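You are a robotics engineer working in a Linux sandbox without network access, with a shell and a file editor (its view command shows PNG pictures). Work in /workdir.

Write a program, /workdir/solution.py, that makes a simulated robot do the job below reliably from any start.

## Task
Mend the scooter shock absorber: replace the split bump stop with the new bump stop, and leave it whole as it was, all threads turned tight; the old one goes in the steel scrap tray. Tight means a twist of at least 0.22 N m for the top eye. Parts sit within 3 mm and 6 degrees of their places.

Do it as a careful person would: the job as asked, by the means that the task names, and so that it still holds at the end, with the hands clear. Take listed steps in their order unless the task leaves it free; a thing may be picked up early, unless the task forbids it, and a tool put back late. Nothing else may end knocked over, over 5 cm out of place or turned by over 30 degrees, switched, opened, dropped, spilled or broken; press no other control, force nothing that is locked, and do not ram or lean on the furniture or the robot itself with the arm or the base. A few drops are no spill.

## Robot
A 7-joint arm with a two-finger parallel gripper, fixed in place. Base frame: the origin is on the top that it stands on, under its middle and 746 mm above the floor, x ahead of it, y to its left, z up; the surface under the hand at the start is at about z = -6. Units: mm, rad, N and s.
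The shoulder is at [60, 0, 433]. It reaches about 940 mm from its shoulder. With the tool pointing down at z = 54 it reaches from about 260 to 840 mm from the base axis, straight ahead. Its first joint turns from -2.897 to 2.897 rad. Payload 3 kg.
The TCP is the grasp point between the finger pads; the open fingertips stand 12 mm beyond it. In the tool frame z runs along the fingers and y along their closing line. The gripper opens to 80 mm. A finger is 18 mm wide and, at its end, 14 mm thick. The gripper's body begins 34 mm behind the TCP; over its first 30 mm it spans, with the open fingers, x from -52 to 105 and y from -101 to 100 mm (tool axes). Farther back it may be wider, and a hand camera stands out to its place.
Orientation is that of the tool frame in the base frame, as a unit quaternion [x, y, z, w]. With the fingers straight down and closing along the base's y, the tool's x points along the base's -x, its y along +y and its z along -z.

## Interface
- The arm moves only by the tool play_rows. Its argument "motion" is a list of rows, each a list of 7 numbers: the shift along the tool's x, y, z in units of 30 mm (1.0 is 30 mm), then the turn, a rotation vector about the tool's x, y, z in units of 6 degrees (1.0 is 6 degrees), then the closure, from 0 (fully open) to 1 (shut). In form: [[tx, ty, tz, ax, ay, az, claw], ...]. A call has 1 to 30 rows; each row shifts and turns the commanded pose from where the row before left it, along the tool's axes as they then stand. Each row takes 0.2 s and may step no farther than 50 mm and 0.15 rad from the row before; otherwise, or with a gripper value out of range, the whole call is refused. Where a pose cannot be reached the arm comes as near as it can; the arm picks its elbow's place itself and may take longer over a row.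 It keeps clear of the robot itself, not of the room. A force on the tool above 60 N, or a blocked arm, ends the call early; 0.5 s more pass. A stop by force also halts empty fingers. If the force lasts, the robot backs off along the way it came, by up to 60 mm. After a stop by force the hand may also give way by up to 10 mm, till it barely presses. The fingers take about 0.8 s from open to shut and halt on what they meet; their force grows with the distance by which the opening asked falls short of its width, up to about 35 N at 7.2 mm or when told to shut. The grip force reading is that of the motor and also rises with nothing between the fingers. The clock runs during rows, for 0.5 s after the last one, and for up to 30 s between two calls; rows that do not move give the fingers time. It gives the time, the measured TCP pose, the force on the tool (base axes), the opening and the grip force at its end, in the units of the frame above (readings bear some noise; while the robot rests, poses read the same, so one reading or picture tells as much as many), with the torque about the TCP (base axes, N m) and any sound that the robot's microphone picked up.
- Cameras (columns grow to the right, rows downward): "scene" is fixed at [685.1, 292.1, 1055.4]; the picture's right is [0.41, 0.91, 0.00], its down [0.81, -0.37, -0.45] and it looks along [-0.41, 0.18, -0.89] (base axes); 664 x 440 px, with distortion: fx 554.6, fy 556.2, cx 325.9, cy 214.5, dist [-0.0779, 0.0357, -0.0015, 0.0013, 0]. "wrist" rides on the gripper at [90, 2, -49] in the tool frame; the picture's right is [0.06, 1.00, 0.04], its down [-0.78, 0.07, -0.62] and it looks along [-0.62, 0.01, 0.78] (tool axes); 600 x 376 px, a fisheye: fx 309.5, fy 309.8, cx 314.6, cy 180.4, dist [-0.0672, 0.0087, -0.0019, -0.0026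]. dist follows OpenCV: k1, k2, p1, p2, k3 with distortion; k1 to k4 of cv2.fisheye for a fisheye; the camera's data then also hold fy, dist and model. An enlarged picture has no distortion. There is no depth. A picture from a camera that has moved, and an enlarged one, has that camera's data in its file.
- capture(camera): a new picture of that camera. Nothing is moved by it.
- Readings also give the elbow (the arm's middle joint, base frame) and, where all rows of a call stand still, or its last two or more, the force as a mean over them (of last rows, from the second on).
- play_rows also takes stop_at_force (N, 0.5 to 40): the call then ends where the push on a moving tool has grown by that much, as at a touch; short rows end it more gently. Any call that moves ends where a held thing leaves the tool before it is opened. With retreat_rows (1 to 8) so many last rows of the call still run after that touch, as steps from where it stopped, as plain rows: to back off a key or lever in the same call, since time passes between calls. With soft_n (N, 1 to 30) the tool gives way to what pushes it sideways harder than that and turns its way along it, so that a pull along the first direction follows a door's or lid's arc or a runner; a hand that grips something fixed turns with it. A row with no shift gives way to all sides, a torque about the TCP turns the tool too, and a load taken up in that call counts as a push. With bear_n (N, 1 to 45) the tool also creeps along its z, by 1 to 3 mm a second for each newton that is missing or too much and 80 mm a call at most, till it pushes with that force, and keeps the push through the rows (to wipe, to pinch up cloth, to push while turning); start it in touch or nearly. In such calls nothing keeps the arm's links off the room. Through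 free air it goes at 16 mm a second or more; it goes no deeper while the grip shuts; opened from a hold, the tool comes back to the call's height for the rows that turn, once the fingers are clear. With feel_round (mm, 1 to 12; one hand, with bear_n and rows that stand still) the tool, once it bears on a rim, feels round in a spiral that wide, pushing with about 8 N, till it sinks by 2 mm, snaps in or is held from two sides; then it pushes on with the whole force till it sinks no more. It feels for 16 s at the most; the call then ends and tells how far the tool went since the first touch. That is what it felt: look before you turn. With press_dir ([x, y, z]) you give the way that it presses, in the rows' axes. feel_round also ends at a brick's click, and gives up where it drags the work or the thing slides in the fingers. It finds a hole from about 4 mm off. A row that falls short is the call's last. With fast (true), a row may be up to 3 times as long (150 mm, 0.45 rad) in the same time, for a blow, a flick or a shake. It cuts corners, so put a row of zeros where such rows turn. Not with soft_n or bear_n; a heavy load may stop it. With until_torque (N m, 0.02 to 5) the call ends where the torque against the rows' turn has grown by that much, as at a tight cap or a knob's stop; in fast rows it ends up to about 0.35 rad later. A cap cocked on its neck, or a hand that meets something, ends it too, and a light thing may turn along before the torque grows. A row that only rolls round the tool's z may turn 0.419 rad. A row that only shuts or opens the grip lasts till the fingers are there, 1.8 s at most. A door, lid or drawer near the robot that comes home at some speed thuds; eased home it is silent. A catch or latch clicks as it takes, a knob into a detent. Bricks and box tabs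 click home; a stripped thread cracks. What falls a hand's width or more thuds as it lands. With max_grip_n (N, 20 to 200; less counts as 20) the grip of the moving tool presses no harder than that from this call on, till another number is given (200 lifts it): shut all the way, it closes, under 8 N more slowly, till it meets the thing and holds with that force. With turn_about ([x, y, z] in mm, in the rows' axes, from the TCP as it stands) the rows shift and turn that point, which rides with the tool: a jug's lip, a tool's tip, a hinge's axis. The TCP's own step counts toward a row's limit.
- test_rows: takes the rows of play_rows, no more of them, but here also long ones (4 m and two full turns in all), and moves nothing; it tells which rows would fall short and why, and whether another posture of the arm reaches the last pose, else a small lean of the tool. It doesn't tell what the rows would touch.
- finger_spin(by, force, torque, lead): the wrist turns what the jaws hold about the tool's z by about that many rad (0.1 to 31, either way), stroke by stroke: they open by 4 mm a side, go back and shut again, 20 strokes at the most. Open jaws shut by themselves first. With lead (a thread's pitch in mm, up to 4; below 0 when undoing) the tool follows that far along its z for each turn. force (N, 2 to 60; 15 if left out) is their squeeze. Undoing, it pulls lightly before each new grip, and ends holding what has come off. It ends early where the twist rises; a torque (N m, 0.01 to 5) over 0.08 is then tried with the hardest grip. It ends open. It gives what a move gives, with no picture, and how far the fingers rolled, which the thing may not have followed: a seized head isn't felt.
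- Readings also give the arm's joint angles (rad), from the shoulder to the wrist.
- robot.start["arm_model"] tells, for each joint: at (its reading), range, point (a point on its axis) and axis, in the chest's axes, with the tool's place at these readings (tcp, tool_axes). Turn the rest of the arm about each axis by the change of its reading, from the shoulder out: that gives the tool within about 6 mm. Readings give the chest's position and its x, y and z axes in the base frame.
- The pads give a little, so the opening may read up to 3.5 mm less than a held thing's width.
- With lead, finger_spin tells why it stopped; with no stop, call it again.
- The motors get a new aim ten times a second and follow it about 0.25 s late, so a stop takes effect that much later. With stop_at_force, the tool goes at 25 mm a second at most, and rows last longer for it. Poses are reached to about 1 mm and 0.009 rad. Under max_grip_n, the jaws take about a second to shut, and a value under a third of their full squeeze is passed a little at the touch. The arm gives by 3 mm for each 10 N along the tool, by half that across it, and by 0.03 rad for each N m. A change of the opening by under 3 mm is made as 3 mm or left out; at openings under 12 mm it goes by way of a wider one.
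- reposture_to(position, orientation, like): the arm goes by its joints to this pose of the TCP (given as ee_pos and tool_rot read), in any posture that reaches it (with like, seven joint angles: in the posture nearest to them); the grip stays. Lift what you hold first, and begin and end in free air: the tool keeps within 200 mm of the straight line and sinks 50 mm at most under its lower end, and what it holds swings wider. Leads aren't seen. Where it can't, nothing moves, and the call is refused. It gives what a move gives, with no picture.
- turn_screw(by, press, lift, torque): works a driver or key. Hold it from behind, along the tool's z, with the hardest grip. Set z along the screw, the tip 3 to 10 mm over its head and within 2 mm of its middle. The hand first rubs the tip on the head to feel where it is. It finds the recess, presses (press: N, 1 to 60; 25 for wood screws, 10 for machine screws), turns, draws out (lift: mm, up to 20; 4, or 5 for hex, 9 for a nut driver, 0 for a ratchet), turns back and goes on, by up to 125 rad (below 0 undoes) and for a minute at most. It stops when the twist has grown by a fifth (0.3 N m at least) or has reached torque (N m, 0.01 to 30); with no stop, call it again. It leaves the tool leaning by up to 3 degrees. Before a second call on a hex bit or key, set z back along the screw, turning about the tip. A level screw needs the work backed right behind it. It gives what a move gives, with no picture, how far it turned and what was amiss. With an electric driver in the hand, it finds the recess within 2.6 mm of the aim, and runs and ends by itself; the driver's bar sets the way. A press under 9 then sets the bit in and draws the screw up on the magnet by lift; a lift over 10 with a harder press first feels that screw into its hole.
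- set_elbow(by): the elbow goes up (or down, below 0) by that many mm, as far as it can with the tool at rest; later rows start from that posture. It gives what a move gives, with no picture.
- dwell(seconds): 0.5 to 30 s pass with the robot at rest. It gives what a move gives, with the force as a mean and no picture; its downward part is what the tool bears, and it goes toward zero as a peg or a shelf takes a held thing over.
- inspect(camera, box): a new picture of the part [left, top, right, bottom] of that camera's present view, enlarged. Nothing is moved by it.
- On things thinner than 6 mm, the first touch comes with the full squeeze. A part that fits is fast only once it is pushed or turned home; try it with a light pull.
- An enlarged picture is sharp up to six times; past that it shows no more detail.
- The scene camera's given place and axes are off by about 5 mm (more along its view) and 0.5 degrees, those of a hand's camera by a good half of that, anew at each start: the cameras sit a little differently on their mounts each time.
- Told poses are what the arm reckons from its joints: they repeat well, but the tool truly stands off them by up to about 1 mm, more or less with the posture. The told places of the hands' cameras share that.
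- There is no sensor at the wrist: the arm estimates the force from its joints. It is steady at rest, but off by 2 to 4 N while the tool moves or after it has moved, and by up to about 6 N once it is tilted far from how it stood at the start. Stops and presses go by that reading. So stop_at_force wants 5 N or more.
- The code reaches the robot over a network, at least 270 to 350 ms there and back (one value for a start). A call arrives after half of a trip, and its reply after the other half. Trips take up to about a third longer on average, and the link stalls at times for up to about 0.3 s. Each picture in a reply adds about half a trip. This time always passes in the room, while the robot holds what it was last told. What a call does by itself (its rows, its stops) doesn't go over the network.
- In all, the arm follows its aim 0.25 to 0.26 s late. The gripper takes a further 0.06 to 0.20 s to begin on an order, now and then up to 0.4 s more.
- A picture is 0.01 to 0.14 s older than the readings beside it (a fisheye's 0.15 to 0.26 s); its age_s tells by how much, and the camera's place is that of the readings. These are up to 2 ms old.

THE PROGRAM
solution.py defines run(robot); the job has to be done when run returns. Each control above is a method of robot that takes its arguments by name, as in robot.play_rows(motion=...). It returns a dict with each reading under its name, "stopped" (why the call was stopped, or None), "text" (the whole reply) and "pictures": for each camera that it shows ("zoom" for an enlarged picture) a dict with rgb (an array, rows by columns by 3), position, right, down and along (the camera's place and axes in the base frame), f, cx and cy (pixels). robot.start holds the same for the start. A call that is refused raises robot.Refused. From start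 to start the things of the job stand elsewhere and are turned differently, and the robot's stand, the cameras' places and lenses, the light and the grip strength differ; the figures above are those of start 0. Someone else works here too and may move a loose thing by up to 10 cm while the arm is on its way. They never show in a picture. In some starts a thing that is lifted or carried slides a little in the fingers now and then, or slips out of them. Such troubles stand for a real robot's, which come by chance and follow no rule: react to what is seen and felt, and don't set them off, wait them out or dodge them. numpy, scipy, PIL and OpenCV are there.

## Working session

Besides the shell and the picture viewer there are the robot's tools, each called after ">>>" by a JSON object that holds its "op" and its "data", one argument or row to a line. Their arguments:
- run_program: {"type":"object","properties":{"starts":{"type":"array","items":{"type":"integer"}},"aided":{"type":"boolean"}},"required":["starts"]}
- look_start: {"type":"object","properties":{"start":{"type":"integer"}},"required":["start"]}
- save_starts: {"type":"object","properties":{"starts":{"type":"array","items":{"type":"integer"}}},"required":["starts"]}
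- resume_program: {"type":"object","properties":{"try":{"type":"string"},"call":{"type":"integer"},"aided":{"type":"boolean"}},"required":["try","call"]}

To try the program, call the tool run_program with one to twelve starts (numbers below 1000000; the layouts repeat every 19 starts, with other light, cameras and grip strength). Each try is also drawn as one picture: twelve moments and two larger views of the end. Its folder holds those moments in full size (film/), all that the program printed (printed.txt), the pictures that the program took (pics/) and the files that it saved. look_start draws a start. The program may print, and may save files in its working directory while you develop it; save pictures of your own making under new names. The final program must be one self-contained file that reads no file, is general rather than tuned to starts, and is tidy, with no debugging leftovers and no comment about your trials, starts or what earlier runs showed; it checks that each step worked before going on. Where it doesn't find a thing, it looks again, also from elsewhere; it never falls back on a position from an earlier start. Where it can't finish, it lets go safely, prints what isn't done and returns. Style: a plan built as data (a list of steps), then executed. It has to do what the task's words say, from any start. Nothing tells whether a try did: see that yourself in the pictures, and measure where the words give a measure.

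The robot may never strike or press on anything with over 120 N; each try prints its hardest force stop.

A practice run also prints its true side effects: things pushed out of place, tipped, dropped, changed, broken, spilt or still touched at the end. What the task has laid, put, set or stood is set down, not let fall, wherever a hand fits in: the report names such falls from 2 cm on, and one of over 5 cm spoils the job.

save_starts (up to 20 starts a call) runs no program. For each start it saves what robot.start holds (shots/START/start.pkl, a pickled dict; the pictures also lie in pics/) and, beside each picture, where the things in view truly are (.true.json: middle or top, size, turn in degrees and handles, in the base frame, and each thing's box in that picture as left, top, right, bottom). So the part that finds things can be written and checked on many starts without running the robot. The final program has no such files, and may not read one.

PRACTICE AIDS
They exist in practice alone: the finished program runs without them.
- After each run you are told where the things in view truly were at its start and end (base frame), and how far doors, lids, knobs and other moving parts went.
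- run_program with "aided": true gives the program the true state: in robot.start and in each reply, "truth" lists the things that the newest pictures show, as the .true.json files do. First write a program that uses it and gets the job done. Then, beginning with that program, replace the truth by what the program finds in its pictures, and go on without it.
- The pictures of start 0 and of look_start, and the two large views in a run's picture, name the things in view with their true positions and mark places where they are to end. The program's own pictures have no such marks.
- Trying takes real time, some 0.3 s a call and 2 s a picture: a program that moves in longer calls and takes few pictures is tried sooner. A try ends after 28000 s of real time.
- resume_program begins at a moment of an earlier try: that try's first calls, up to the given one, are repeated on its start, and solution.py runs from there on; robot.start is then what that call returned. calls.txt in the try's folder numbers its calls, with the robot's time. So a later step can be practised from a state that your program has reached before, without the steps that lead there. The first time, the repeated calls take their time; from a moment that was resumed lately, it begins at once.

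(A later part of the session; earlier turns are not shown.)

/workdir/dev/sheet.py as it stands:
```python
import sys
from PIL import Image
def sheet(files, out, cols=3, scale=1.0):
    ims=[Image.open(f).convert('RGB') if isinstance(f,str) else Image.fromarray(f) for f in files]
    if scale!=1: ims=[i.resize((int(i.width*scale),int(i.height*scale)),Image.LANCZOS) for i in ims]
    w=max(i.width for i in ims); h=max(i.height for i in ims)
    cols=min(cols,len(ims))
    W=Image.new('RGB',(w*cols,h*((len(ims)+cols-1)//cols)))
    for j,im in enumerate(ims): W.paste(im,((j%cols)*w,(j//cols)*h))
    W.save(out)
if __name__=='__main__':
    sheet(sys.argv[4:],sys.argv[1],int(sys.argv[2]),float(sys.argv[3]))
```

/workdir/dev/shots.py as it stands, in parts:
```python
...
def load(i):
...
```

```bash
cd /workdir && sed -n '331,$p' src/mechanic.py
```

```text
            end = lowest(yaw)[0][2]
            for _ in range(3):
                arm.sink(end, 8)
                if arm.pos[2] < end + (11.0 if part is EYE else 4.5):
                    return
                arm.play([arm.STILL] * 3, bear_n=8, feel_round=3, press_dir=(-arm.aim_rot[2]).tolist())
        raise Failed(f"the {part.name} does not go onto the rod")

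    # Screwing

    def wind(self, angle, spin=0.4, torque=None):
        """Turns the held eye, stroke by stroke, clockwise if the angle is positive, or until it bears a torque."""
        arm, tip, way, done = self.arm, self.bench.tip, np.sign(angle), 0.0
        while abs(angle) - done > 0.01:
            twist = arm.twist(tip, hand_yaw(arm.aim_rot))
            stroke = min(way * (twist - arm.MID_TWIST) + np.pi / 2, abs(angle) - done, 29.9 * spin)
            if stroke < 0.01:
                arm.jaws(2.3 * EYE.width * self.bench.scale)
                arm.roll(-way * np.pi)
                self.shut_on(EYE)
                continue
            limit = {"until_torque": max(torque - arm.torque, 0.1)} if torque else {}
            if arm.roll(way * stroke, way * stroke * PITCH / (2 * np.pi), spin, **limit):
                return
            done += stroke

    def comes_off(self):
        """Pulls lightly on the eye; if it follows, it stays lifted."""
        z = self.arm.pos[2]
        pull = UP * (z + 4.5 - self.arm.aim_pos[2])
        self.arm.shift(pull, rest=2)
        if self.arm.pos[2] > z + 2.5:
            return True
        self.arm.shift(-pull)
        return False

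    def unscrew(self):
        """Undoes the held eye until it comes off."""
        arm = self.arm
        turned = max(self.free_run, 0.3)
        self.wind(-0.3, spin=0.06)
        self.wind(0.3 - turned)
        while turned < 20 * np.pi:
            stroke = wrap(arm.MID_TWIST + np.pi / 2 - arm.twist(self.bench.tip, hand_yaw(arm.aim_rot)), 1.6, np.pi)
            self.wind(-stroke)
            if self.comes_off():
                self.free_run = self.free_run or turned
                return
            turned += stroke
        raise Failed("the top eye does not come off")

    def screw_home(self):
        """Runs the held eye down its thread until it stalls and, at rest, bears well over the torque asked."""
        arm = self.arm
        gap = self.bench.things[EYE].pos[2] - self.bench.seated(EYE).pos[2]
        arm.shift(-UP)
        self.wind(np.clip((gap - 1.0) / PITCH * 2 * np.pi, 0.0, max(self.free_run - 1.2, 0.0)))
        for _ in range(5):
            self.wind(5 * np.pi, spin=0.05, torque=TIGHTENING_TORQUE)
            for _ in range(4):
                arm.roll(0.015)
                if arm.torque > TIGHTENING_TORQUE:
                    return
        raise Failed("the top eye does not get tight")

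    # The steps

    def survey(self):
        """Finds the absorber, measures it and the camera's mount, and maps the table round it."""
        arm = self.arm
        middle = spot_absorber([View(picture) for picture in self.robot.start["pictures"].values()])
        if middle is None:
            ahead = arm.shoulder - heading(arm.rest_yaw(arm.pos)) * 400.0
            middle = spot_absorber([View(each) for picture in self.lookouts(ahead)
                                    for each in (picture, self.capture("scene"))])
        wide = [] if middle is None else list(self.lookouts(middle))
        middle = spot_absorber([View(picture) for picture in wide]) if wide else None
        if middle is None:
            raise Failed("the shock absorber was not found")
        yaw, pictures, rough = arm.rest_yaw(middle), [], None
        for twist, z in ((-1.5, 350.0), (-1.5, 258.0), (0.0, 258.0), (1.55, 258.0), (3.1, 258.0), (1.55, 350.0)):
            arm.move((at_height(middle, z), hand_rot(yaw + twist)), rest=2)
            pictures.append(self.enlarge(at_height(middle, 130.0), 85.0))
            rough = rough or triangulate(
                [View(picture) for picture in wide + pictures],
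                [Body(BASE_SOLIDS, middle, turn(UP * angle), size)
                 for angle in np.arange(0.0, np.pi, 0.06) for size in (0.9, 0.95, 1.0, 1.05, 1.1)],
                18.0, [Body([Solid(28.0, 45.0, 200.0)], middle)])
        base, eye, self.mount = measure_absorber(pictures, rough)

        crown = eye.place(UP * EYE.height)
        arm.opening = 0.0
        arm.move((crown + UP * (FINGERTIP + 16.0), hand_rot(wrap(bearing(eye.rot[:, 0]), yaw, np.pi))), speed=20.0)
        if not arm.sink(crown[2] + FINGERTIP - 14.0, 5, speed=2.0):
            raise Failed("the top of the absorber was not felt")
        error = UP * (arm.pos[2] - FINGERTIP - crown[2])
        arm.shift(UP * 15.0)
        arm.opening = FULL_OPENING
        self.mount[:3] += error @ View(pictures[0]).axes
        self.bench = Bench(base.moved(error), eye.moved(error), [View(picture, self.mount) for picture in wide])

    def find_spares(self):
        self.take_stock(TRAY, NEW_STOP)

    def locate(self, part):
        """Makes sure where a part is; tells whether that is on the rod."""
        bench = self.bench
        if part not in bench.things or bench.on_rod(bench.things[part]):
            if self.check_rod(part):
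                return True
            self.take_stock(part)
        return False

    def remove(self, part):
        if self.locate(part):
            self.take(part)
            if part is EYE:
                self.unscrew()
            self.lift()
            self.park()

    def scrap(self, part):
        arm, bench = self.arm, self.bench
        self.locate(part)
        self.take(part)
        self.lift()

        def into_tray():
            tray = bench.things[TRAY]
            options = [Option(30.0 * lean + 0.3 * abs(along),
                              *self.pose_over(tray.place([along, 0.0, 6.0]), yaw, lean), arm.width + 16.0)
                       for along, lean, yaw in product((0.0, -25.0, 25.0), (0.0, 0.3, 0.6), YAWS[::2])]
            return self.choose(options, bench.obstacles(but=TRAY))

        place = self.approach(TRAY, into_tray)
        self.set_down(place.pos, place.rot)
        self.check_table(part, place.rot)
        if not bench.in_tray(part):
            raise Failed(f"the {part.name} is not in the tray")

    def fit(self, part):
        for _ in range(4):
            if self.locate(part) and (part is EYE or self.bench.is_seated(part)):
                return
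            square = self.take(part)
            self.lift()
            if square:
                self.put_on_rod()
                self.let_go()
            else:
                self.park(square)
        raise Failed(f"the {part.name} does not sit in its place")

    def tighten(self, part):
        """Screws the eye tight. Where it ends out of line with the lower mount, its thread is started anew."""
        arm, bench = self.arm, self.bench
        for tries_left in (3, 2, 1, 0):
            self.fit(part)
            started_at = bearing(bench.things[part].rot[:, 0])
            self.take(part)
            self.screw_home()
            self.let_go()
            if not self.check_rod(part) or not bench.is_seated(part):
                raise Failed("the top eye is not screwed home")
            askew = wrap(bearing(bench.things[part].rot[:, 0]) - bearing(bench.base.rot[:, 0]), 0.0, np.pi)
            if abs(askew) < 0.07 or not tries_left:
                return
            self.take(part)
            self.unscrew()
            arm.move((arm.aim_pos, hand_rot(wrap(started_at - askew, hand_yaw(arm.aim_rot) - 1.0, np.pi))))
            arm.sink(arm.pos[2] - 10.0, 6, speed=2.0)
            self.let_go()

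    def withdraw(self):
        self.arm.shift(UP * 100.0)

    def recover(self):
        """Puts down what the fingers hold and takes the open hand clear."""
        arm = self.arm
        self.unlucky.append(self.chosen)
        with suppress(Failed, self.robot.Refused):
            if arm.holding and self.part not in self.bench.things:
                self.lift()
                self.park()
        with suppress(Failed):
            if arm.holding:
                arm.sink(self.bench.level, 6, speed=4.0)
                self.let_go()
        arm.jaws(max(arm.width, 45.0))
        arm.move((at_height(arm.aim_pos, max(arm.aim_pos[2], 270.0)), arm.aim_rot), speed=20.0)


PLAN = [
    ("survey the absorber and the table", Mechanic.survey),
    ("find the scrap tray and the new bump stop", Mechanic.find_spares),
    ("unscrew the top eye", Mechanic.remove, EYE),
    ("take off the top plate", Mechanic.remove, PLATE),
    ("take off the coil spring", Mechanic.remove, SPRING),
    ("take off the dust sleeve", Mechanic.remove, SLEEVE),
    ("take off the stop ring", Mechanic.remove, RING),
    ("put the split bump stop in the scrap tray", Mechanic.scrap, OLD_STOP),
    ("fit the new bump stop", Mechanic.fit, NEW_STOP),
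    ("fit the stop ring", Mechanic.fit, RING),
    ("fit the dust sleeve", Mechanic.fit, SLEEVE),
    ("fit the coil spring", Mechanic.fit, SPRING),
    ("fit the top plate", Mechanic.fit, PLATE),
    ("screw the top eye on tight", Mechanic.tighten, EYE),
    ("take the hand clear", Mechanic.withdraw),
]
ATTEMPTS = 6


def run(robot):
    mechanic = Mechanic(robot)
    for done, (title, step, *parts) in enumerate(PLAN):
        for _ in range(ATTEMPTS):
            try:
                step(mechanic, *parts)
                break
            except (Failed, robot.Refused) as trouble:
                print(f"{title}: {trouble}")
                mechanic.recover()
        else:
            print("Not done:", "; ".join(title for title, *_ in PLAN[done:]))
            return
    print("The shock absorber is mended.")
```

```bash
cd /workdir && cat dev/build.sh dev/show.sh dev/ed.py; echo ------; cat dev/logger.py dev/hooks.py dev/drops.py; echo -----; cat dev/t14.py dev/nones.py dev/t6.py; ls; ls tries | tail -30
```

```text
#!/bin/bash
# build.sh [dev files...]: solution.py = src + extras
cd /workdir; cat src/arm.py src/vision.py src/things.py src/bench.py src/mechanic.py > solution.py
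for f in "$@"; do cat dev/$f.py >> solution.py; done
python3 -c "import solution" ; rm -rf __pycache__; wc -l solution.py
#!/bin/bash
# show.sh RUN PATTERN LINES [nth]: log from nth match on, compact
f=/workdir/runs/$1/log.txt; n=$(grep -n -- "$2" $f | sed -n "${4:-1}p" | cut -d: -f1)
tail -n +$n $f | grep -v " pic \|every row" | sed 's/; the commanded.*//; s/ t=[0-9]*//; s/ g=[0-9]* */ /; s/stop_at_force/saf/; s/stopped in row/@/; s/^   //; s/ Tz=/ T/' | cut -c1-${W:-150} | head -$3
def sub(f,a,b):
    f=f'/workdir/src/{f}.py' if '/' not in f else f; s=open(f).read(); assert s.count(a)==1,(f,s.count(a),a); open(f,'w').write(s.replace(a,b))
def meth(f,name,new):
    """replace a method or function (from its def to the next thing at the same or lower indent)"""
    import re
    f=f'/workdir/src/{f}.py'; s=open(f).read(); ms=list(re.finditer(rf'^( *)def {name}\(.*\n(?:(?:\1 +.*)?\n)*',s,re.M)); assert len(ms)==1,(name,len(ms))
    m=ms[0]; old=m[0]; tail=old[len(old.rstrip('\n')):]; open(f,'w').write(s[:m.start()]+new.strip('\n')+tail+s[m.end():] if new else s[:m.start()]+s[m.end():])
------


import pickle as _pickle


class Logged:
    """dev only: wraps the robot, logs calls and keeps pictures with the poses."""
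    SKIP = ('time', 'ee_pos', 'tool_rot', 'contact_force', 'ft_torque', 'width', 'grip_force', 'joint angles',
            'elbow', 'chest', 'joints allow', 'taken', 'mean force', 'stops so far')

    def __init__(self, robot):
        self._r = robot; self.start = robot.start; self.Refused = robot.Refused
        self.n = 0; self.last = robot.start; self.log = open('log.txt', 'w')
        self.truth = {t['name']: t for t in robot.start.get('truth', [])}

    def note(self, *a):
        print('   #', *a, file=self.log, flush=True)

    def __getattr__(self, name):
        def call(**kw):
            r = getattr(self._r, name)(**kw)
            self.n += 1
            extra = ' | '.join(l for l in r['text'].split('\n') if not l.startswith(self.SKIP))
            extra = extra.replace("the force on the tool changed by as much as was asked; the commanded pose now lies on the row's line, as far along as the tool got", 'touch')
            ks = ' '.join(f'{k}={v}' if k != 'motion' else f'[{len(v)}]' for k, v in kw.items())
            if 'ee_pos' in r:
                self.last = r
                R = Rotation.from_quat(r['tool_rot']).as_matrix()
                print(f"{self.n} {'' if name == 'play_rows' else name}{ks} t={r['time']:.0f} p={r['ee_pos']} y={np.degrees(hand_yaw(R)):.1f} tl={np.degrees(np.arccos(min(1,-R[2,2]))):.1f} F={r['contact_force']} Tz={r['ft_torque'][2]} w={r['width']} g={r['grip_force']:.0f} {extra}".replace(', ', ','), file=self.log, flush=True)
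            elif name not in ('capture', 'inspect'):
                print(self.n, name, ks, extra, file=self.log, flush=True)
            if r.get('pictures'):
                self.fresh = {t['name']: t for t in r.get('truth', [])}; self.truth.update(self.fresh)
                for cam, pic in r['pictures'].items():
                    pic = dict(pic, rgb=cv2.imencode('.png', pic['rgb'])[1])
                    print(self.n, 'pic', kw.get('camera'), cam, file=self.log, flush=True)
                    _pickle.dump(dict(pic=pic, camera=kw.get('camera'), kind=cam, truth=r.get('truth'), pos=self.last['ee_pos'], quat=self.last['tool_rot'], width=self.last['width'], q=self.last['joint angles']), open(f'c{self.n:03d}.pkl', 'wb'))
            return r
        return call


# ---- dev hooks
import traceback as _tb
_TN = {'scrap tray': 'steel scrap tray'}
_L = [None]; _stat = {}
def _f(a, n=1): return str(np.round(np.asarray(a, float), n).tolist()).replace(', ', ',')
_recognise = recognise
def recognise(view, thing, guesses, radius, spread, screens, *a):
    b = _recognise(view, thing, guesses, radius, spread, screens, *a); slack = thing.slack; colour = thing.colour
    _stat['sup'] = None if b is None else (round(support(view, b, screens, 0.5 * slack), 2), round(float(tint(view, b, colour, screens)), 2))
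    return b
def _tell(tag, thing, b):
    t = _L[0].fresh.get(_TN.get(thing.name, thing.name))
    ts = 'unseen' if t is None else f"true {_f(t['centre'],0)} yaw {t['yaw']:.0f} tilt {t['tilt']}".replace('.0', '')
    if b is None: _L[0].note(tag, thing.name, 'NONE', ts); return
    c = b.place(UP * thing.height / 2)
    _L[0].note(tag, thing.name, 'err', _f(c - t['centre']) if t else _f(c), f"yaw {np.degrees(bearing(b.rot[:, 0])):.1f} tilt {np.degrees(np.arccos(np.clip(b.axis[2], -1, 1))):.1f}", _stat.get('sup'), ts)
    _pickle.dump(dict(n=_L[0].n, tag=tag, thing=thing.name, pos=b.pos, rot=b.rot, scale=b.scale), open('fits.pk', 'ab'))
def _wrap(name, after=None, before=None):
    fn = getattr(Mechanic, name)
    def call(self, *a, **k):
        if before: before(self, *a, **k)
        try: r = fn(self, *a, **k)
        except Failed as e:
            if not getattr(e, 'told', 0): _L[0].note('FAILED in', name, e); e.told = 1
            raise
        if after: after(self, r, *a, **k)
        return r
    setattr(Mechanic, name, call)
def _asked(m, tag, thing, extra):
    _pickle.dump(dict(n=_L[0].n + 1, tag=tag, thing=thing.name, extra=extra), open('asks.pk', 'ab'))
_wrap('find_on_table', lambda m, r, th, p: _tell('TABLE', th, r), lambda m, th, p: _asked(m, 'TABLE', th, p))
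_wrap('find_on_rod', lambda m, r, th, u: _tell('ROD' + ('' if r is None else _f(r.pos - m.bench.seated(th).pos)), th, r), lambda m, th, u: _asked(m, 'ROD', th, u))
def _h0(m): _stat['held'] = m.held; _asked(m, 'HAND', m.part, (m.held.pos, m.held.rot))
_wrap('find_in_hand', lambda m, r: _tell('HAND' + _f(m.held.pos - _stat['held'].pos) + _f(np.degrees(lean_for(m.held.axis) - lean_for(_stat['held'].axis))), m.part, m.held.moved(m.arm.pos, m.arm.rot)), _h0)
_wrap('choose', lambda m, r, o, ob: _L[0].note('CHOSE', _f(r.pos), 'twist', _f(m.arm.twist(r.pos, hand_yaw(r.rot)), 2), 'lean', _f(lean_for(r.rot[2]), 2), 'open', round(r.opening), 'room', round(min(m.hand(*r[1:4]).gap(b) for b in ob)), '' if r.square else 'ASKEW'))
for _n in ('take', 'lift', 'park', 'put_on_rod', 'unscrew', 'screw_home', 'take_stock', 'recover', 'let_go'):
    _wrap(_n, None, lambda m, *a, _n=_n, **k: _L[0].note('>', _n, *[getattr(x, 'name', x) for x in a]))
_wrap('screw_home', lambda m, r: _L[0].note('BORNE', m.arm.torque, 'yaw', round(np.degrees(hand_yaw(m.arm.rot)), 1)))
def _plain(b): return (b.pos, b.rot, b.scale)
def _step(title, fn):
    def call(m, *a):
        _L[0].note('STEP', title, 'call', _L[0].n, 'free_run', m.free_run)
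        if m.bench:
            B = m.bench
            _pickle.dump(dict(title=title, mount=m.mount, base=_plain(B.base), leaflet=_plain(B.leaflet), free=np.packbits(B.free), table=np.packbits(B.table), things={t.name: _plain(b) for t, b in B.things.items()}, free_run=m.free_run, aim=(m.arm.aim_pos, m.arm.aim_rot, m.arm.opening)), open(f'state{_L[0].n:03d}.pk', 'wb'))
        try: fn(m, *a)
        except Failed as e:
            _L[0].note('STEPFAIL', title, e); raise
        if fn.__name__ == 'survey':
            T = _L[0].truth; B = m.bench
            _L[0].note('SURVEY tip', _f(B.tip), 'level', _f(B.level), 'scale', _f(B.scale, 4), 'yaw', _f(np.degrees(bearing(B.base.rot[:, 0]))), 'tilt', _f(B.base.axis[:2], 4), 'mount', _f(m.mount, 3))
            if 'top plate' in T:
                tb = T['new bump stop']['foot_top_z'][0]; p = T['top plate']
                _L[0].note('SURVEY err xy', _f((B.tip - p['centre'])[:2]), 'level', _f(B.level - tb), 'plate', _f(B.seated(PLATE).place(UP * 5.75)[2] - np.mean(p['foot_top_z'])), 'yaw', p['yaw'], 'leaflet', _f(B.leaflet.own(np.array(T['leaflet']['centre'])), 0), round(np.degrees(bearing(B.leaflet.rot[:, 0]))) - T['leaflet']['yaw'])
    return call
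PLAN = [(t, _step(t, f), *p) for t, f, *p in PLAN]
_run = run
def run(robot):
    _L[0] = Logged(robot)
    _pickle.dump({k: v for k, v in robot.start.items()}, open('start.pk', 'wb'))
    try: _run(_L[0])
    except Exception:
        _L[0].note('CRASH', _tb.format_exc()); print(_tb.format_exc()[-700:])


# ---- dev: let go of parts in mid-carry
_D = dict(rng=None, left=4, p=0.3, only=None)
_play = Arm.play
def _drop_play(self, steps, **options):
    if _D['rng'] is None:
        _D['rng'] = np.random.default_rng(int(abs(sum(self.robot.start['ee_pos'])) * 10))
    rg = _D['rng']
    level = sum(np.linalg.norm((self.aim_rot @ s)[:2]) for s, _ in steps)
    if self.holding and not options and len(steps) > 12 and level > 100 and _D['left'] and rg.random() < _D['p']:
        _D['left'] -= 1
        k = int(rg.integers(2, min(len(steps) - 5, 27)))
        rows = self.rows(steps[:k + 2])
        for r in rows[k:]: r[6] = 1 - min(self.width + 14, 80) / 80
        _L[0].note('DROP at row', k, 'of', len(steps))
        self.reading = self.robot.play_rows(motion=rows)
        self.aim_pos, self.aim_rot, self.holding = self.pos, self.rot, False
        raise Slipped('(dev drop)')
    return _play(self, steps, **options)
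Arm.play = _drop_play
_withdraw = Mechanic.withdraw
_find = PLAN[1][1]
def _probe(m):
    _find(m)
    for p, yaw in (((150, 260, 20), -2.0), ((100, 260, 20), -1.57), ((100, 260, 20), 0.0), ((60, 290, 20), -1.57), ((220, 150, 20), 3.14), ((220, 150, 20), -1.57), ((240, 214, 10), -1.0)):
        _L[0].note('PROBE', p, yaw, m.arm.reaches(*m.route(np.array(p, float), hand_rot(yaw))), round(m.hand(np.array(p, float), hand_rot(yaw), 40).gap(STAND)))
PLAN[1] = (PLAN[1][0], _probe)
-----
"""t14.py RUN n n ... : refit and draw these asks"""
from replay import *
ims=[]
for a in sys.argv[1:]:
    if '_' in a: run=a; asks={x['n']:x for x in stream(run,'asks')}; continue
    o=ask(run,asks[int(a)]); ims.append(draw(o)); b=o['b']
    print(run,a,o['tag'],o['thing'],o['err'],o['dt'],None if b is None else round(support(View(o['r']['pic'],o['m'].mount),b,[o['m'].fingers()]),2), o['t'] and (o['t']['tilt'],o['t']['size']))
os.remove('a.png'); sheet(ims,'a.png',int(os.environ.get('C',3)),float(os.environ.get('S',.85)))
"""nones.py PREFIX: close looks (right after CHOSE+move, or after let_go) that found nothing, and bad fits"""
from data import *
for run in sum([runs(p) for p in sys.argv[1:]],[]):
    L=open(f'/workdir/runs/{run}/log.txt').read().split('\n'); z=0; out=[]
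    for i,l in enumerate(L):
        m=re.search(r' p=\[.*?,.*?,(.*?)\]',l)
        if m: z=float(m[1])
        if l.startswith(('   # TABLE','   # HAND','   # ROD')):
            n=L[i-1].split()[0]; name=re.search(r'(top eye|top plate|spring|sleeve|ring|split|new|tray)',l)[1].split()[-1]
            e=re.search(r'err (\[.*?\]).* tilt (\S+) .*true .*tilt (\S+)',l)
            if 'NONE' in l and z<300 and 'TABLE' in l: out.append(f'{n}:{name}:none')
            elif ' None ' in l: out.append(f'{n}:{name}:handnone')
            elif e:
                err=np.linalg.norm(eval(e[1])); dt=abs(float(e[2])-float(e[3]))
                if name not in('eye','plate'): dt=min(dt,abs(180-float(e[2])-float(e[3])))
                if err>(9 if z>300 else 5) or dt>8: out.append(f'{n}:{name}:{"far" if z>300 else l[5]}{err:.0f}/{dt:.0f}')
    print(run,*out[:14],len(out))
"""t6.py PREFIX [tags] : refit all recorded asks, print stats, sheet of bad ones"""
from replay import *
from multiprocessing import Pool
from collections import defaultdict
def one(run):
    out=[]
    for a in stream(run,'asks'):
        if len(sys.argv)>2 and not re.search(sys.argv[2],a['tag']+' '+a['thing']): continue
        if not os.path.exists(f"/workdir/runs/{run}/c{a['n']:03d}.pkl"): continue
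        o=ask(run,a); t=o['t']; B=o['m'].bench
        there=t is not None and (a['tag']=='HAND' or a['tag']=='ROD' and apart(np.array(t['centre']),B.tip)<15 or a['tag']=='TABLE' and apart(np.array(t['centre']),a['extra'])<20)
        bad=(o['b'] is None and there) or (o['b'] is not None and (t is None or o['dt']>4 or np.linalg.norm(o['err'])>(9 if a['thing'] in('scrap tray','split bump stop') else 3.9)))
        out.append((run,a['n'],a['tag'],a['thing'],o['err'],o['dt'],bad,draw(o) if bad else None,t and (t['centre'],t['tilt'])))
    return out
cv2.setNumThreads(1)
R=sum(Pool(2).map(one,sum([runs(p) for p in sys.argv[1].split(',')],[]),1),[])
D=defaultdict(list)
seen=set()
for i,r in enumerate(R):
    if r[6] and sum(q[6] and q[0]==r[0] and q[2:4]==r[2:4] for q in R[:i])>=2: R[i]=r=(*r[:7],None,r[8]); continue
    if r[6]: print('BAD',*r[:6],r[8])
    elif r[4] is not None: D[r[2],r[3]].append(np.r_[r[4],r[5]])
for k in sorted(D): v=np.array(D[k]); print(*k,len(v),'mean',v.mean(0),'max',np.abs(v).max(0))
ims=[r[7] for r in R if r[7] is not None]
if ims: sheet(ims[:15],'/workdir/dev/a.png',5,0.62)
dev
pics
runs
shots
solution.py
src
start0ls: cannot access 'tries': No such file or directory
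```

```bash
cd /workdir; ls dev
```

```text
a.png
arm_old.py
b.png
base.py
build.sh
c.png
cal.pkl
calib.py
cands.pkl
d.png
data.py
drops.py
ed.py
hooks.py
lg.sh
logger.py
nones.py
proto.py
replay.py
sheet.py
sheet0.png
sheet1.png
sheet2.png
sheet3.png
shots.py
show.sh
src_014
t1.py
t10.py
t11.py
t12.py
t13.py
t14.py
t15.py
t16.py
t17.py
t2.py
t3.py
t4.py
t5.py
t6.py
t7.py
t8.py
t9.py
v.py
```

```bash
cd /workdir; echo ----; cat dev/replay.py dev/data.py; ls runs | tail -30; df -h /workdir | tail -1
```

```text
----
from data import *
g=lib(*ALL); globals().update({k:v for k,v in g.items() if k[0]!='_' and k!='run'})
np.set_printoptions(precision=1,suppress=True,linewidth=200)
THINGS={t.name:t for t in (*STACK,NEW_STOP,TRAY)}; TN={'scrap tray':'steel scrap tray'}
class Rb: pass
_c={}
def mech(run,n,resurvey=True):
    rb=Rb(); rb.start=pickle.load(open(f'/workdir/runs/{run}/start.pk','rb')); m=Mechanic(rb)
    fs=sorted(glob.glob(f'/workdir/runs/{run}/state*.pk'),key=lambda f:int(re.findall(r'\d+',f)[-1])); fs=[f for f in fs if int(re.findall(r'\d+',f)[-1])<=n] or fs[:1]
    st=pickle.load(open(fs[-1],'rb'))
    if resurvey and run not in _c:
        rs=[rec(run,k) for k in pics(run)[3:9]]
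        base,eye,mount=measure_absorber([r['pic'] for r in rs],Body(BASE_SOLIDS,*st['base']))
        z=[float(re.search(r'p=\[.*?,.*?,(.*?)\]',l)[1]) for l in open(f'/workdir/runs/{run}/log.txt') if 'touch' in l and 'p=' in l][0]
        e=UP*(z-FINGERTIP-eye.place(UP*EYE.height)[2]); mount[:3]+=e@View(rs[0]['pic']).axes; _c[run]=(base.moved(e),mount)
    base,m.mount=_c[run] if resurvey else (Body(BASE_SOLIDS,*st['base']),st['mount'])
    B=m.bench=Bench.__new__(Bench); B.base,B.level,B.scale=base,base.pos[2],base.scale; B.tip=base.place(UP*ROD_TIP)
    B.strut=Body(STRUT_SOLIDS,base.pos,base.rot,base.scale); B.rod=Body(ROD_SOLIDS,base.pos,base.rot,base.scale)
    B.things={THINGS[k]:Body(THINGS[k].solids,*v) for k,v in st['things'].items()}; B.cells=level_grid(base.pos,560.); sh=B.cells.shape[:2]
    B.free,B.table=(np.unpackbits(st[k])[:sh[0]*sh[1]].reshape(sh)>0 for k in('free','table')); B.leaflet=Body(LEAFLET_SOLIDS,*st['leaflet'])
    r=rec(run,n); m.arm.reading=dict(ee_pos=r['pos'],tool_rot=r['quat'],width=r['width']); m.arm.aim_pos,m.arm.aim_rot=m.arm.pos,m.arm.rot; m.enlarge=lambda *a:r['pic']
    return m,r
def ask(run,a):
    m,r=mech(run,a['n']); th=THINGS[a['thing']]; exp=None
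    if a['tag']=='TABLE': b=m.find_on_table(th,a['extra'])
    elif a['tag']=='ROD': b=m.find_on_rod(th,bool(a['extra']))
    else:
        m.part,m.held=th,Body(th.solids,*a['extra'],m.bench.scale); exp=m.held.moved(m.arm.pos,m.arm.rot)
        h0=m.held; m.find_in_hand(); b=None if m.held is h0 else m.held.moved(m.arm.pos,m.arm.rot)
    t=r['T'].get(TN.get(th.name,th.name)); o=dict(run=run,n=a['n'],tag=a['tag'],thing=th.name,b=b,t=t,m=m,r=r,exp=exp,err=None,dt=None)
    if b is not None and t:
        o['err']=(b.place(UP*th.height/2)-t['centre'])@hand_rot(hand_yaw(m.arm.rot)); tl=np.degrees(np.arccos(np.clip(b.axis[2],-1,1)))
        o['dt']=min(abs(tl-t['tilt']),abs(180-tl-t['tilt']) if th.reversible else 999)
    return o
def draw(o):
    v=View(o['r']['pic'],o['m'].mount); im=o['r']['pic']['rgb'].copy(); scr=[o['m'].fingers()]
    if o['exp'] is not None: im=overlay(g,im,v,[o['exp']],scr,(0,0,255)); im=overlay(g,im,v,scr,(),(255,0,255))
    if o['b'] is not None: im=overlay(g,im,v,[o['b']],scr)
    cv2.putText(im,f"{o['run']} {o['n']} {o['thing']}",(5,22),0,.75,(255,0,0),2); return im
import pickle, re, sys, glob, os
import numpy as np, cv2
sys.path.insert(0,'/workdir/dev')
from sheet import sheet
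def lib(*names):
    g={'__name__':'lib'}
    for n in names: exec(compile(open(f'/workdir/src/{n}.py').read(),n+'.py','exec'),g)
    return g
def rec(run,n):
    r=pickle.load(open(f'/workdir/runs/{run}/c{n:03d}.pkl','rb'))
    r['pic']['rgb']=cv2.imdecode(r['pic']['rgb'],1); r['n']=n
    r['T']={t['name']:t for t in (r['truth'] or [])}
    return r
def tagged(run,tag):
    out=[];n=None
    for l in open(f'/workdir/runs/{run}/log.txt'):
        m=re.match(r'(\d+) pic',l)
        if m: n=int(m[1])
        if l.strip()=='# zoom '+tag: out.append(rec(run,n))
    return out
def overlay(g,rgb,view,bodies,screens=(),col=(0,255,0)):
    im=np.ascontiguousarray(rgb).copy()
    for b in bodies:
        _,px,nm=g['drawn'](view,b,screens)
        for p,n in zip(px,nm):
            t=n[::-1]*[1,-1]*1.5
            if np.abs(p).max()<5000: cv2.line(im,tuple(np.rint((p-t)*16).astype(int).tolist()),tuple(np.rint((p+t)*16).astype(int).tolist()),col,1,cv2.LINE_AA,4)
    return im
RUNS=['008_start0']+[f'011_start{i}' for i in (1,2,6,8,9,14,16,26)]
def pics(run):
    return sorted(int(f[-7:-4]) if f[-8]=='c' else int(f[-8:-4]) for f in glob.glob(f'/workdir/runs/{run}/c*.pkl'))
def stream(run,name):
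    out=[]
    with open(f'/workdir/runs/{run}/{name}.pk','rb') as f:
        while True:
            try: out.append(pickle.load(f))
            except EOFError: return out
ALL=('arm','vision','things','bench','mechanic')
def runs(prefix): return sorted(os.path.basename(p) for p in glob.glob(f'/workdir/runs/{prefix}_*'))
013_start15
013_start17
013_start18
013_start2
013_start5
013_start7
014_start0
014_start10
014_start11
014_start13
014_start14
014_start15
014_start18
014_start3
014_start4
014_start6
014_start8
014_start9
015_start1
015_start12
015_start14
015_start15
015_start16
015_start17
015_start2
015_start3
015_start4
015_start5
015_start7
015_start9
/dev/vda        252G  5.0G   77G   7% /
```

```bash
cd /workdir/dev && python3 nones.py 015; for r in /workdir/runs/015_*/; do echo $r; grep -h "STEPFAIL\|CRASH" $r/log.txt | cut -c1-130 | uniq -c | head -12; done
```

```text
015_start1 0
015_start12 0
015_start14 0
015_start15 0
015_start16 192:ring:far12/0 241:ring:none 400:ring:far371/90 404:ring:none 496:ring:far12/0 500:ring:none 512:ring:far12/0 518:ring:none 559:ring:far12/0 563:ring:none 606:ring:far12/0 610:ring:none 624:ring:far12/0 630:ring:none 16
015_start17 269:tray:T10/0 272:tray:T6/0 275:tray:T10/0 278:tray:T7/0 281:tray:T10/0 312:tray:T9/0 319:split:T9/0 394:new:H6/2 631:new:H8/1 637:new:T5/0 756:new:H7/8 839:new:H6/0 12
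015_start2 0
015_start3 450:eye:none 458:eye:none 466:eye:none 474:eye:none 482:eye:none 492:eye:none 6
015_start4 110:eye:far8/86 154:eye:far9/86 201:eye:far9/86 251:eye:far8/86 303:ring:none 319:ring:none 335:ring:none 351:ring:none 367:ring:none 449:eye:far9/86 458:sleeve:none 470:eye:far9/86 513:eye:far8/86 556:eye:far8/86 16
015_start5 254:tray:none 301:split:handnone 2
015_start7 177:eye:far11/86 1
015_start9 113:eye:H6/5 1
/workdir/runs/015_start1/
      1    # STEPFAIL unscrew the top eye (dev drop)
      1    # STEPFAIL take off the coil spring the part slipped out of the fingers
      1    # STEPFAIL take off the dust sleeve (dev drop)
      1    # STEPFAIL take off the stop ring (dev drop)
      1    # STEPFAIL put the split bump stop in the scrap tray (dev drop)
      5    # STEPFAIL put the split bump stop in the scrap tray the hand has no room or no reach there
/workdir/runs/015_start12/
      1    # STEPFAIL fit the new bump stop (dev drop)
      1    # STEPFAIL fit the dust sleeve (dev drop)
      5    # STEPFAIL fit the dust sleeve the dust sleeve was not found
/workdir/runs/015_start14/
      1    # STEPFAIL take off the coil spring the part slipped out of the fingers
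      1    # STEPFAIL take off the coil spring (dev drop)
      1    # STEPFAIL take off the dust sleeve (dev drop)
      1    # STEPFAIL take off the stop ring (dev drop)
      1    # STEPFAIL fit the stop ring (dev drop)
/workdir/runs/015_start15/
      1    # STEPFAIL take off the top plate (dev drop)
      1    # STEPFAIL fit the new bump stop (dev drop)
      5    # STEPFAIL fit the new bump stop the hand has no room or no reach there
/workdir/runs/015_start16/
      1    # STEPFAIL take off the stop ring (dev drop)
      4    # STEPFAIL fit the stop ring the steel stop ring was not found
      1    # STEPFAIL fit the stop ring the steel stop ring does not stay where it is
      1    # STEPFAIL fit the stop ring the steel stop ring was not found
/workdir/runs/015_start17/
      1    # STEPFAIL unscrew the top eye (dev drop)
      3    # STEPFAIL unscrew the top eye the part slipped out of the fingers
      1    # STEPFAIL take off the coil spring (dev drop)
      1    # STEPFAIL take off the stop ring (dev drop)
      1    # STEPFAIL put the split bump stop in the scrap tray (dev drop)
      1    # STEPFAIL put the split bump stop in the scrap tray the scrap tray does not stay where it is
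      1    # STEPFAIL fit the new bump stop the new bump stop does not go onto the rod
      2    # STEPFAIL fit the new bump stop the new bump stop does not sit in its place
      3    # STEPFAIL fit the new bump stop the new bump stop does not go onto the rod
/workdir/runs/015_start2/
      1    # STEPFAIL take off the stop ring (dev drop)
      1    # STEPFAIL fit the new bump stop (dev drop)
      1    # STEPFAIL screw the top eye on tight (dev drop)
/workdir/runs/015_start3/
      1    # STEPFAIL unscrew the top eye (dev drop)
      3    # STEPFAIL screw the top eye on tight (dev drop)
      1    # STEPFAIL screw the top eye on tight the top eye does not stay where it is
/workdir/runs/015_start4/
      1    # STEPFAIL unscrew the top eye the part slipped out of the fingers
      1    # STEPFAIL take off the coil spring (dev drop)
      1    # STEPFAIL take off the stop ring the part slipped out of the fingers
      1    # STEPFAIL fit the new bump stop (dev drop)
      1    # STEPFAIL fit the stop ring the steel stop ring does not stay where it is
      1    # STEPFAIL fit the dust sleeve (dev drop)
      5    # STEPFAIL fit the dust sleeve the dust sleeve was not found
/workdir/runs/015_start5/
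      1    # STEPFAIL take off the top plate (dev drop)
      1    # STEPFAIL take off the coil spring (dev drop)
      2    # STEPFAIL put the split bump stop in the scrap tray (dev drop)
      1    # STEPFAIL put the split bump stop in the scrap tray the scrap tray was not found
      1    # CRASH Traceback (most recent call last):
/workdir/runs/015_start7/
      1    # STEPFAIL unscrew the top eye (dev drop)
      2    # STEPFAIL take off the coil spring (dev drop)
      1    # STEPFAIL take off the dust sleeve (dev drop)
      6    # STEPFAIL put the split bump stop in the scrap tray the hand has no room or no reach there
/workdir/runs/015_start9/
      1    # STEPFAIL fit the stop ring (dev drop)
      1    # STEPFAIL fit the dust sleeve (dev drop)
      1    # STEPFAIL fit the dust sleeve the part slipped out of the fingers
```

```bash
cd /workdir/dev && cat t17.py; python3 t17.py 014 | cut -c1-260; python3 t17.py 015 | cut -c1-260; python3 - <<'E'
import pickle,numpy as np
s=pickle.load(open('/workdir/runs/015_start17/start.pk','rb'))
for k,v in s['arm_model'].items(): print(k,np.round(v,2).tolist())
E
```

```text
from replay import *
for run in sum([runs(p) for p in sys.argv[1:]],[]):
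    q=lambda n:pickle.load(open(f'/workdir/runs/{run}/c{n:03d}.pkl','rb'))['q']
    A=[a for a in stream(run,'asks') if a['tag']=='ROD']
    print(run[4:],' '.join(f'{q(n)[2]:.1f}' for n in pics(run)[:9]),'|',' '.join(f"{q(a['n'])[2]:.1f}" for a in A[:17]))
start0 0.3 0.1 0.2 0.5 0.5 0.4 0.3 0.2 0.3 | 0.6 1.2 1.2 1.3 2.0 1.8 1.8 1.8 1.8 1.8 1.8 1.6 2.2 2.0 1.5
start10 -0.1 -0.1 -0.1 0.1 0.2 0.2 0.2 0.2 0.3 | 0.5 0.9 1.0 0.6 0.6 0.6 0.6 0.6 0.7 0.7 0.7 0.8 0.6 0.7 0.6
start11 -0.2 -0.3 -0.3 -0.2 -0.1 -0.0 0.1 0.2 0.2 | 0.3 0.5 0.5 0.6 0.6 0.7 0.7 0.7 0.7 0.7 0.8 0.8 0.8 0.8 0.8 0.8 0.6
start13 -0.2 -0.2 -0.2 -0.1 -0.2 -0.0 0.1 0.3 0.3 | 0.1 0.3 0.3 0.3 0.3 0.4 0.4 0.5 0.4 0.5 0.5 0.5 0.6 0.6 0.7 0.6 0.7
start14 0.6 0.6 0.6 0.6 0.6 0.8 1.0 1.3 1.4 | 0.8 0.9 0.9 2.2 2.2 0.9 0.9 0.8 0.8
start15 0.2 0.1 0.2 0.4 0.4 0.3 0.5 0.6 0.6 | 0.6 0.6 0.8 0.9 0.8 0.7 0.7 0.7 0.6 0.6 0.6 0.7 0.8 0.9 1.0 0.9 0.9
start18 0.0 -0.0 -0.0 0.1 0.0 0.2 0.3 0.4 0.4 | 0.3 0.7 0.7 0.8 0.8 0.8 0.8 0.8 0.8 0.8 0.8 0.9 0.9 0.9 0.7 0.8 0.8
start3 0.4 0.3 0.4 0.6 0.6 0.6 0.5 0.5 0.6 | 0.8 0.9 0.9 1.0 0.3 0.3 0.3 0.3 0.2 0.2 0.2 0.3 0.2 0.6 0.6
start4 -0.0 -0.2 -0.1 0.2 0.3 0.1 -0.2 -0.4 -0.1 | 0.2 0.8 0.8 0.9 1.2 1.2 1.2 1.2 1.3 1.1 1.2 1.4 1.4 1.6
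start6 0.1 0.0 0.0 0.1 -0.0 0.2 0.4 0.6 0.5 | 0.4 0.4 0.4 0.4 0.4 0.5 0.7 0.7 0.7 0.7 0.7 0.8 0.7 0.7 0.8
start8 0.2 0.1 0.1 0.3 0.3 0.3 0.3 0.3 0.4 | 0.5 0.8 0.8 0.9 0.9 0.9 0.9 0.9 0.8 0.8 0.8 1.0 1.0 1.1 1.1
start9 0.5 0.4 0.4 0.6 0.7 0.7 0.6 0.5 0.6 | 1.0 1.0 1.1 1.1 1.2 2.1 2.1 2.1 2.1 2.1
start1 0.2 0.1 0.1 0.3 0.3 0.3 0.5 0.6 0.6 | 0.6 0.6 0.5 0.7 0.7 0.7 0.7 0.8 0.7 0.8 0.8
start12 0.5 0.4 0.4 0.7 0.7 0.7 0.6 0.5 0.7 | 1.0 1.0 1.0 1.0 1.1 1.1 1.0 1.0 1.0 0.9 0.9 1.4 1.4
start14 0.6 0.6 0.6 0.6 0.6 0.8 1.0 1.3 1.4 | 0.8 0.8 0.8 0.8 0.8 0.8 0.8 0.8 0.8 0.8 0.8 0.8 0.4 1.5 1.4 1.5 1.5
start15 0.2 0.1 0.2 0.3 0.4 0.3 0.5 0.6 0.6 | 0.6 0.6 0.6 0.7 0.7 0.7 0.7 0.6
start16 0.2 0.1 0.2 0.5 0.6 0.3 0.1 -0.2 0.1 | 0.4 0.1 0.0 0.1 0.0 0.1 -0.0 -0.0 -0.1 -0.0 -0.0 0.2
start17 -0.1 -0.1 -0.1 0.1 0.1 0.1 0.2 0.2 0.2 | 0.3 0.5 0.8 0.6 0.9 0.9 0.9 1.0 1.0 1.1 2.1 2.0 2.0 2.0 1.9 1.9 1.9
start2 0.5 0.3 0.4 0.7 0.8 0.6 0.5 0.3 0.5 | 0.8 1.8 1.8 2.0 1.2 1.1 1.9 1.8 1.9 1.8 1.8 1.8 1.9 1.6 2.2 1.0 0.8
start3 0.4 0.3 0.4 0.6 0.7 0.6 0.5 0.5 0.6 | 0.9 1.1 1.0 1.0 1.1 1.2 1.2 1.1 1.1 1.1 2.0 2.0 1.8 1.8 1.8 2.2 2.1
start4 -0.1 -0.2 -0.1 0.2 0.3 0.1 -0.2 -0.4 -0.1 | 0.2 0.7 0.8 1.0 1.2 1.3 1.7 2.0 1.7 1.2 0.4 -0.2 -0.1 0.3 0.4 0.4 0.4
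start5 0.5 0.3 0.4 0.7 0.8 0.6 0.3 0.1 0.4 | 0.7 1.7 1.7 1.7 1.6 1.6 1.7 1.7 1.7 1.7
start7 0.0 -0.1 -0.0 0.3 0.3 0.1 -0.1 -0.3 -0.1 | 0.3 0.6 0.7 0.8 0.9 1.0 1.1 1.2 1.6 1.7
start9 0.5 0.4 0.4 0.6 0.7 0.7 0.6 0.6 0.7 | 1.0 1.0 1.0 1.1 1.1 1.1 1.1 1.1 1.0 1.1 1.1 1.1 1.1 1.2 1.3 1.2 0.8
at [0.83, -0.53, 0.04, 2.53, 0.02, 1.15, 0.85]
range [[-2.86, 2.86], [-1.73, 1.73], [-2.86, 2.86], [0.1, 3.04], [-2.86, 2.86], [-0.58, 3.12], [-3.65, 2.08]]
point [[60.0, 0.0, 0.0], [60.0, 0.0, 0.0], [-48.4, -117.5, 272.6], [-2.9, -62.8, 314.3], [247.9, 227.4, 229.6], [247.9, 227.4, 229.6], [305.3, 293.1, 122.0]]
axis [[0.0, 0.0, 1.0], [-0.73, 0.68, 0.0], [-0.34, -0.37, 0.86], [-0.76, 0.65, -0.02], [0.6, 0.69, -0.42], [-0.75, 0.66, 0.0], [-0.0, -0.01, -1.0]]Traceback (most recent call last):
  File "<stdin>", line 3, in <module>
    return _wrapfunc(a, 'round', decimals=decimals, out=out)
    return _wrapit(obj, method, *args, **kwds)
    result = getattr(arr, method)(*args, **kwds)
numpy._core._exceptions._UFuncOutputCastingError: Cannot cast ufunc 'multiply' output from dtype('float64') to dtype('bool') with casting rule 'same_kind'
```

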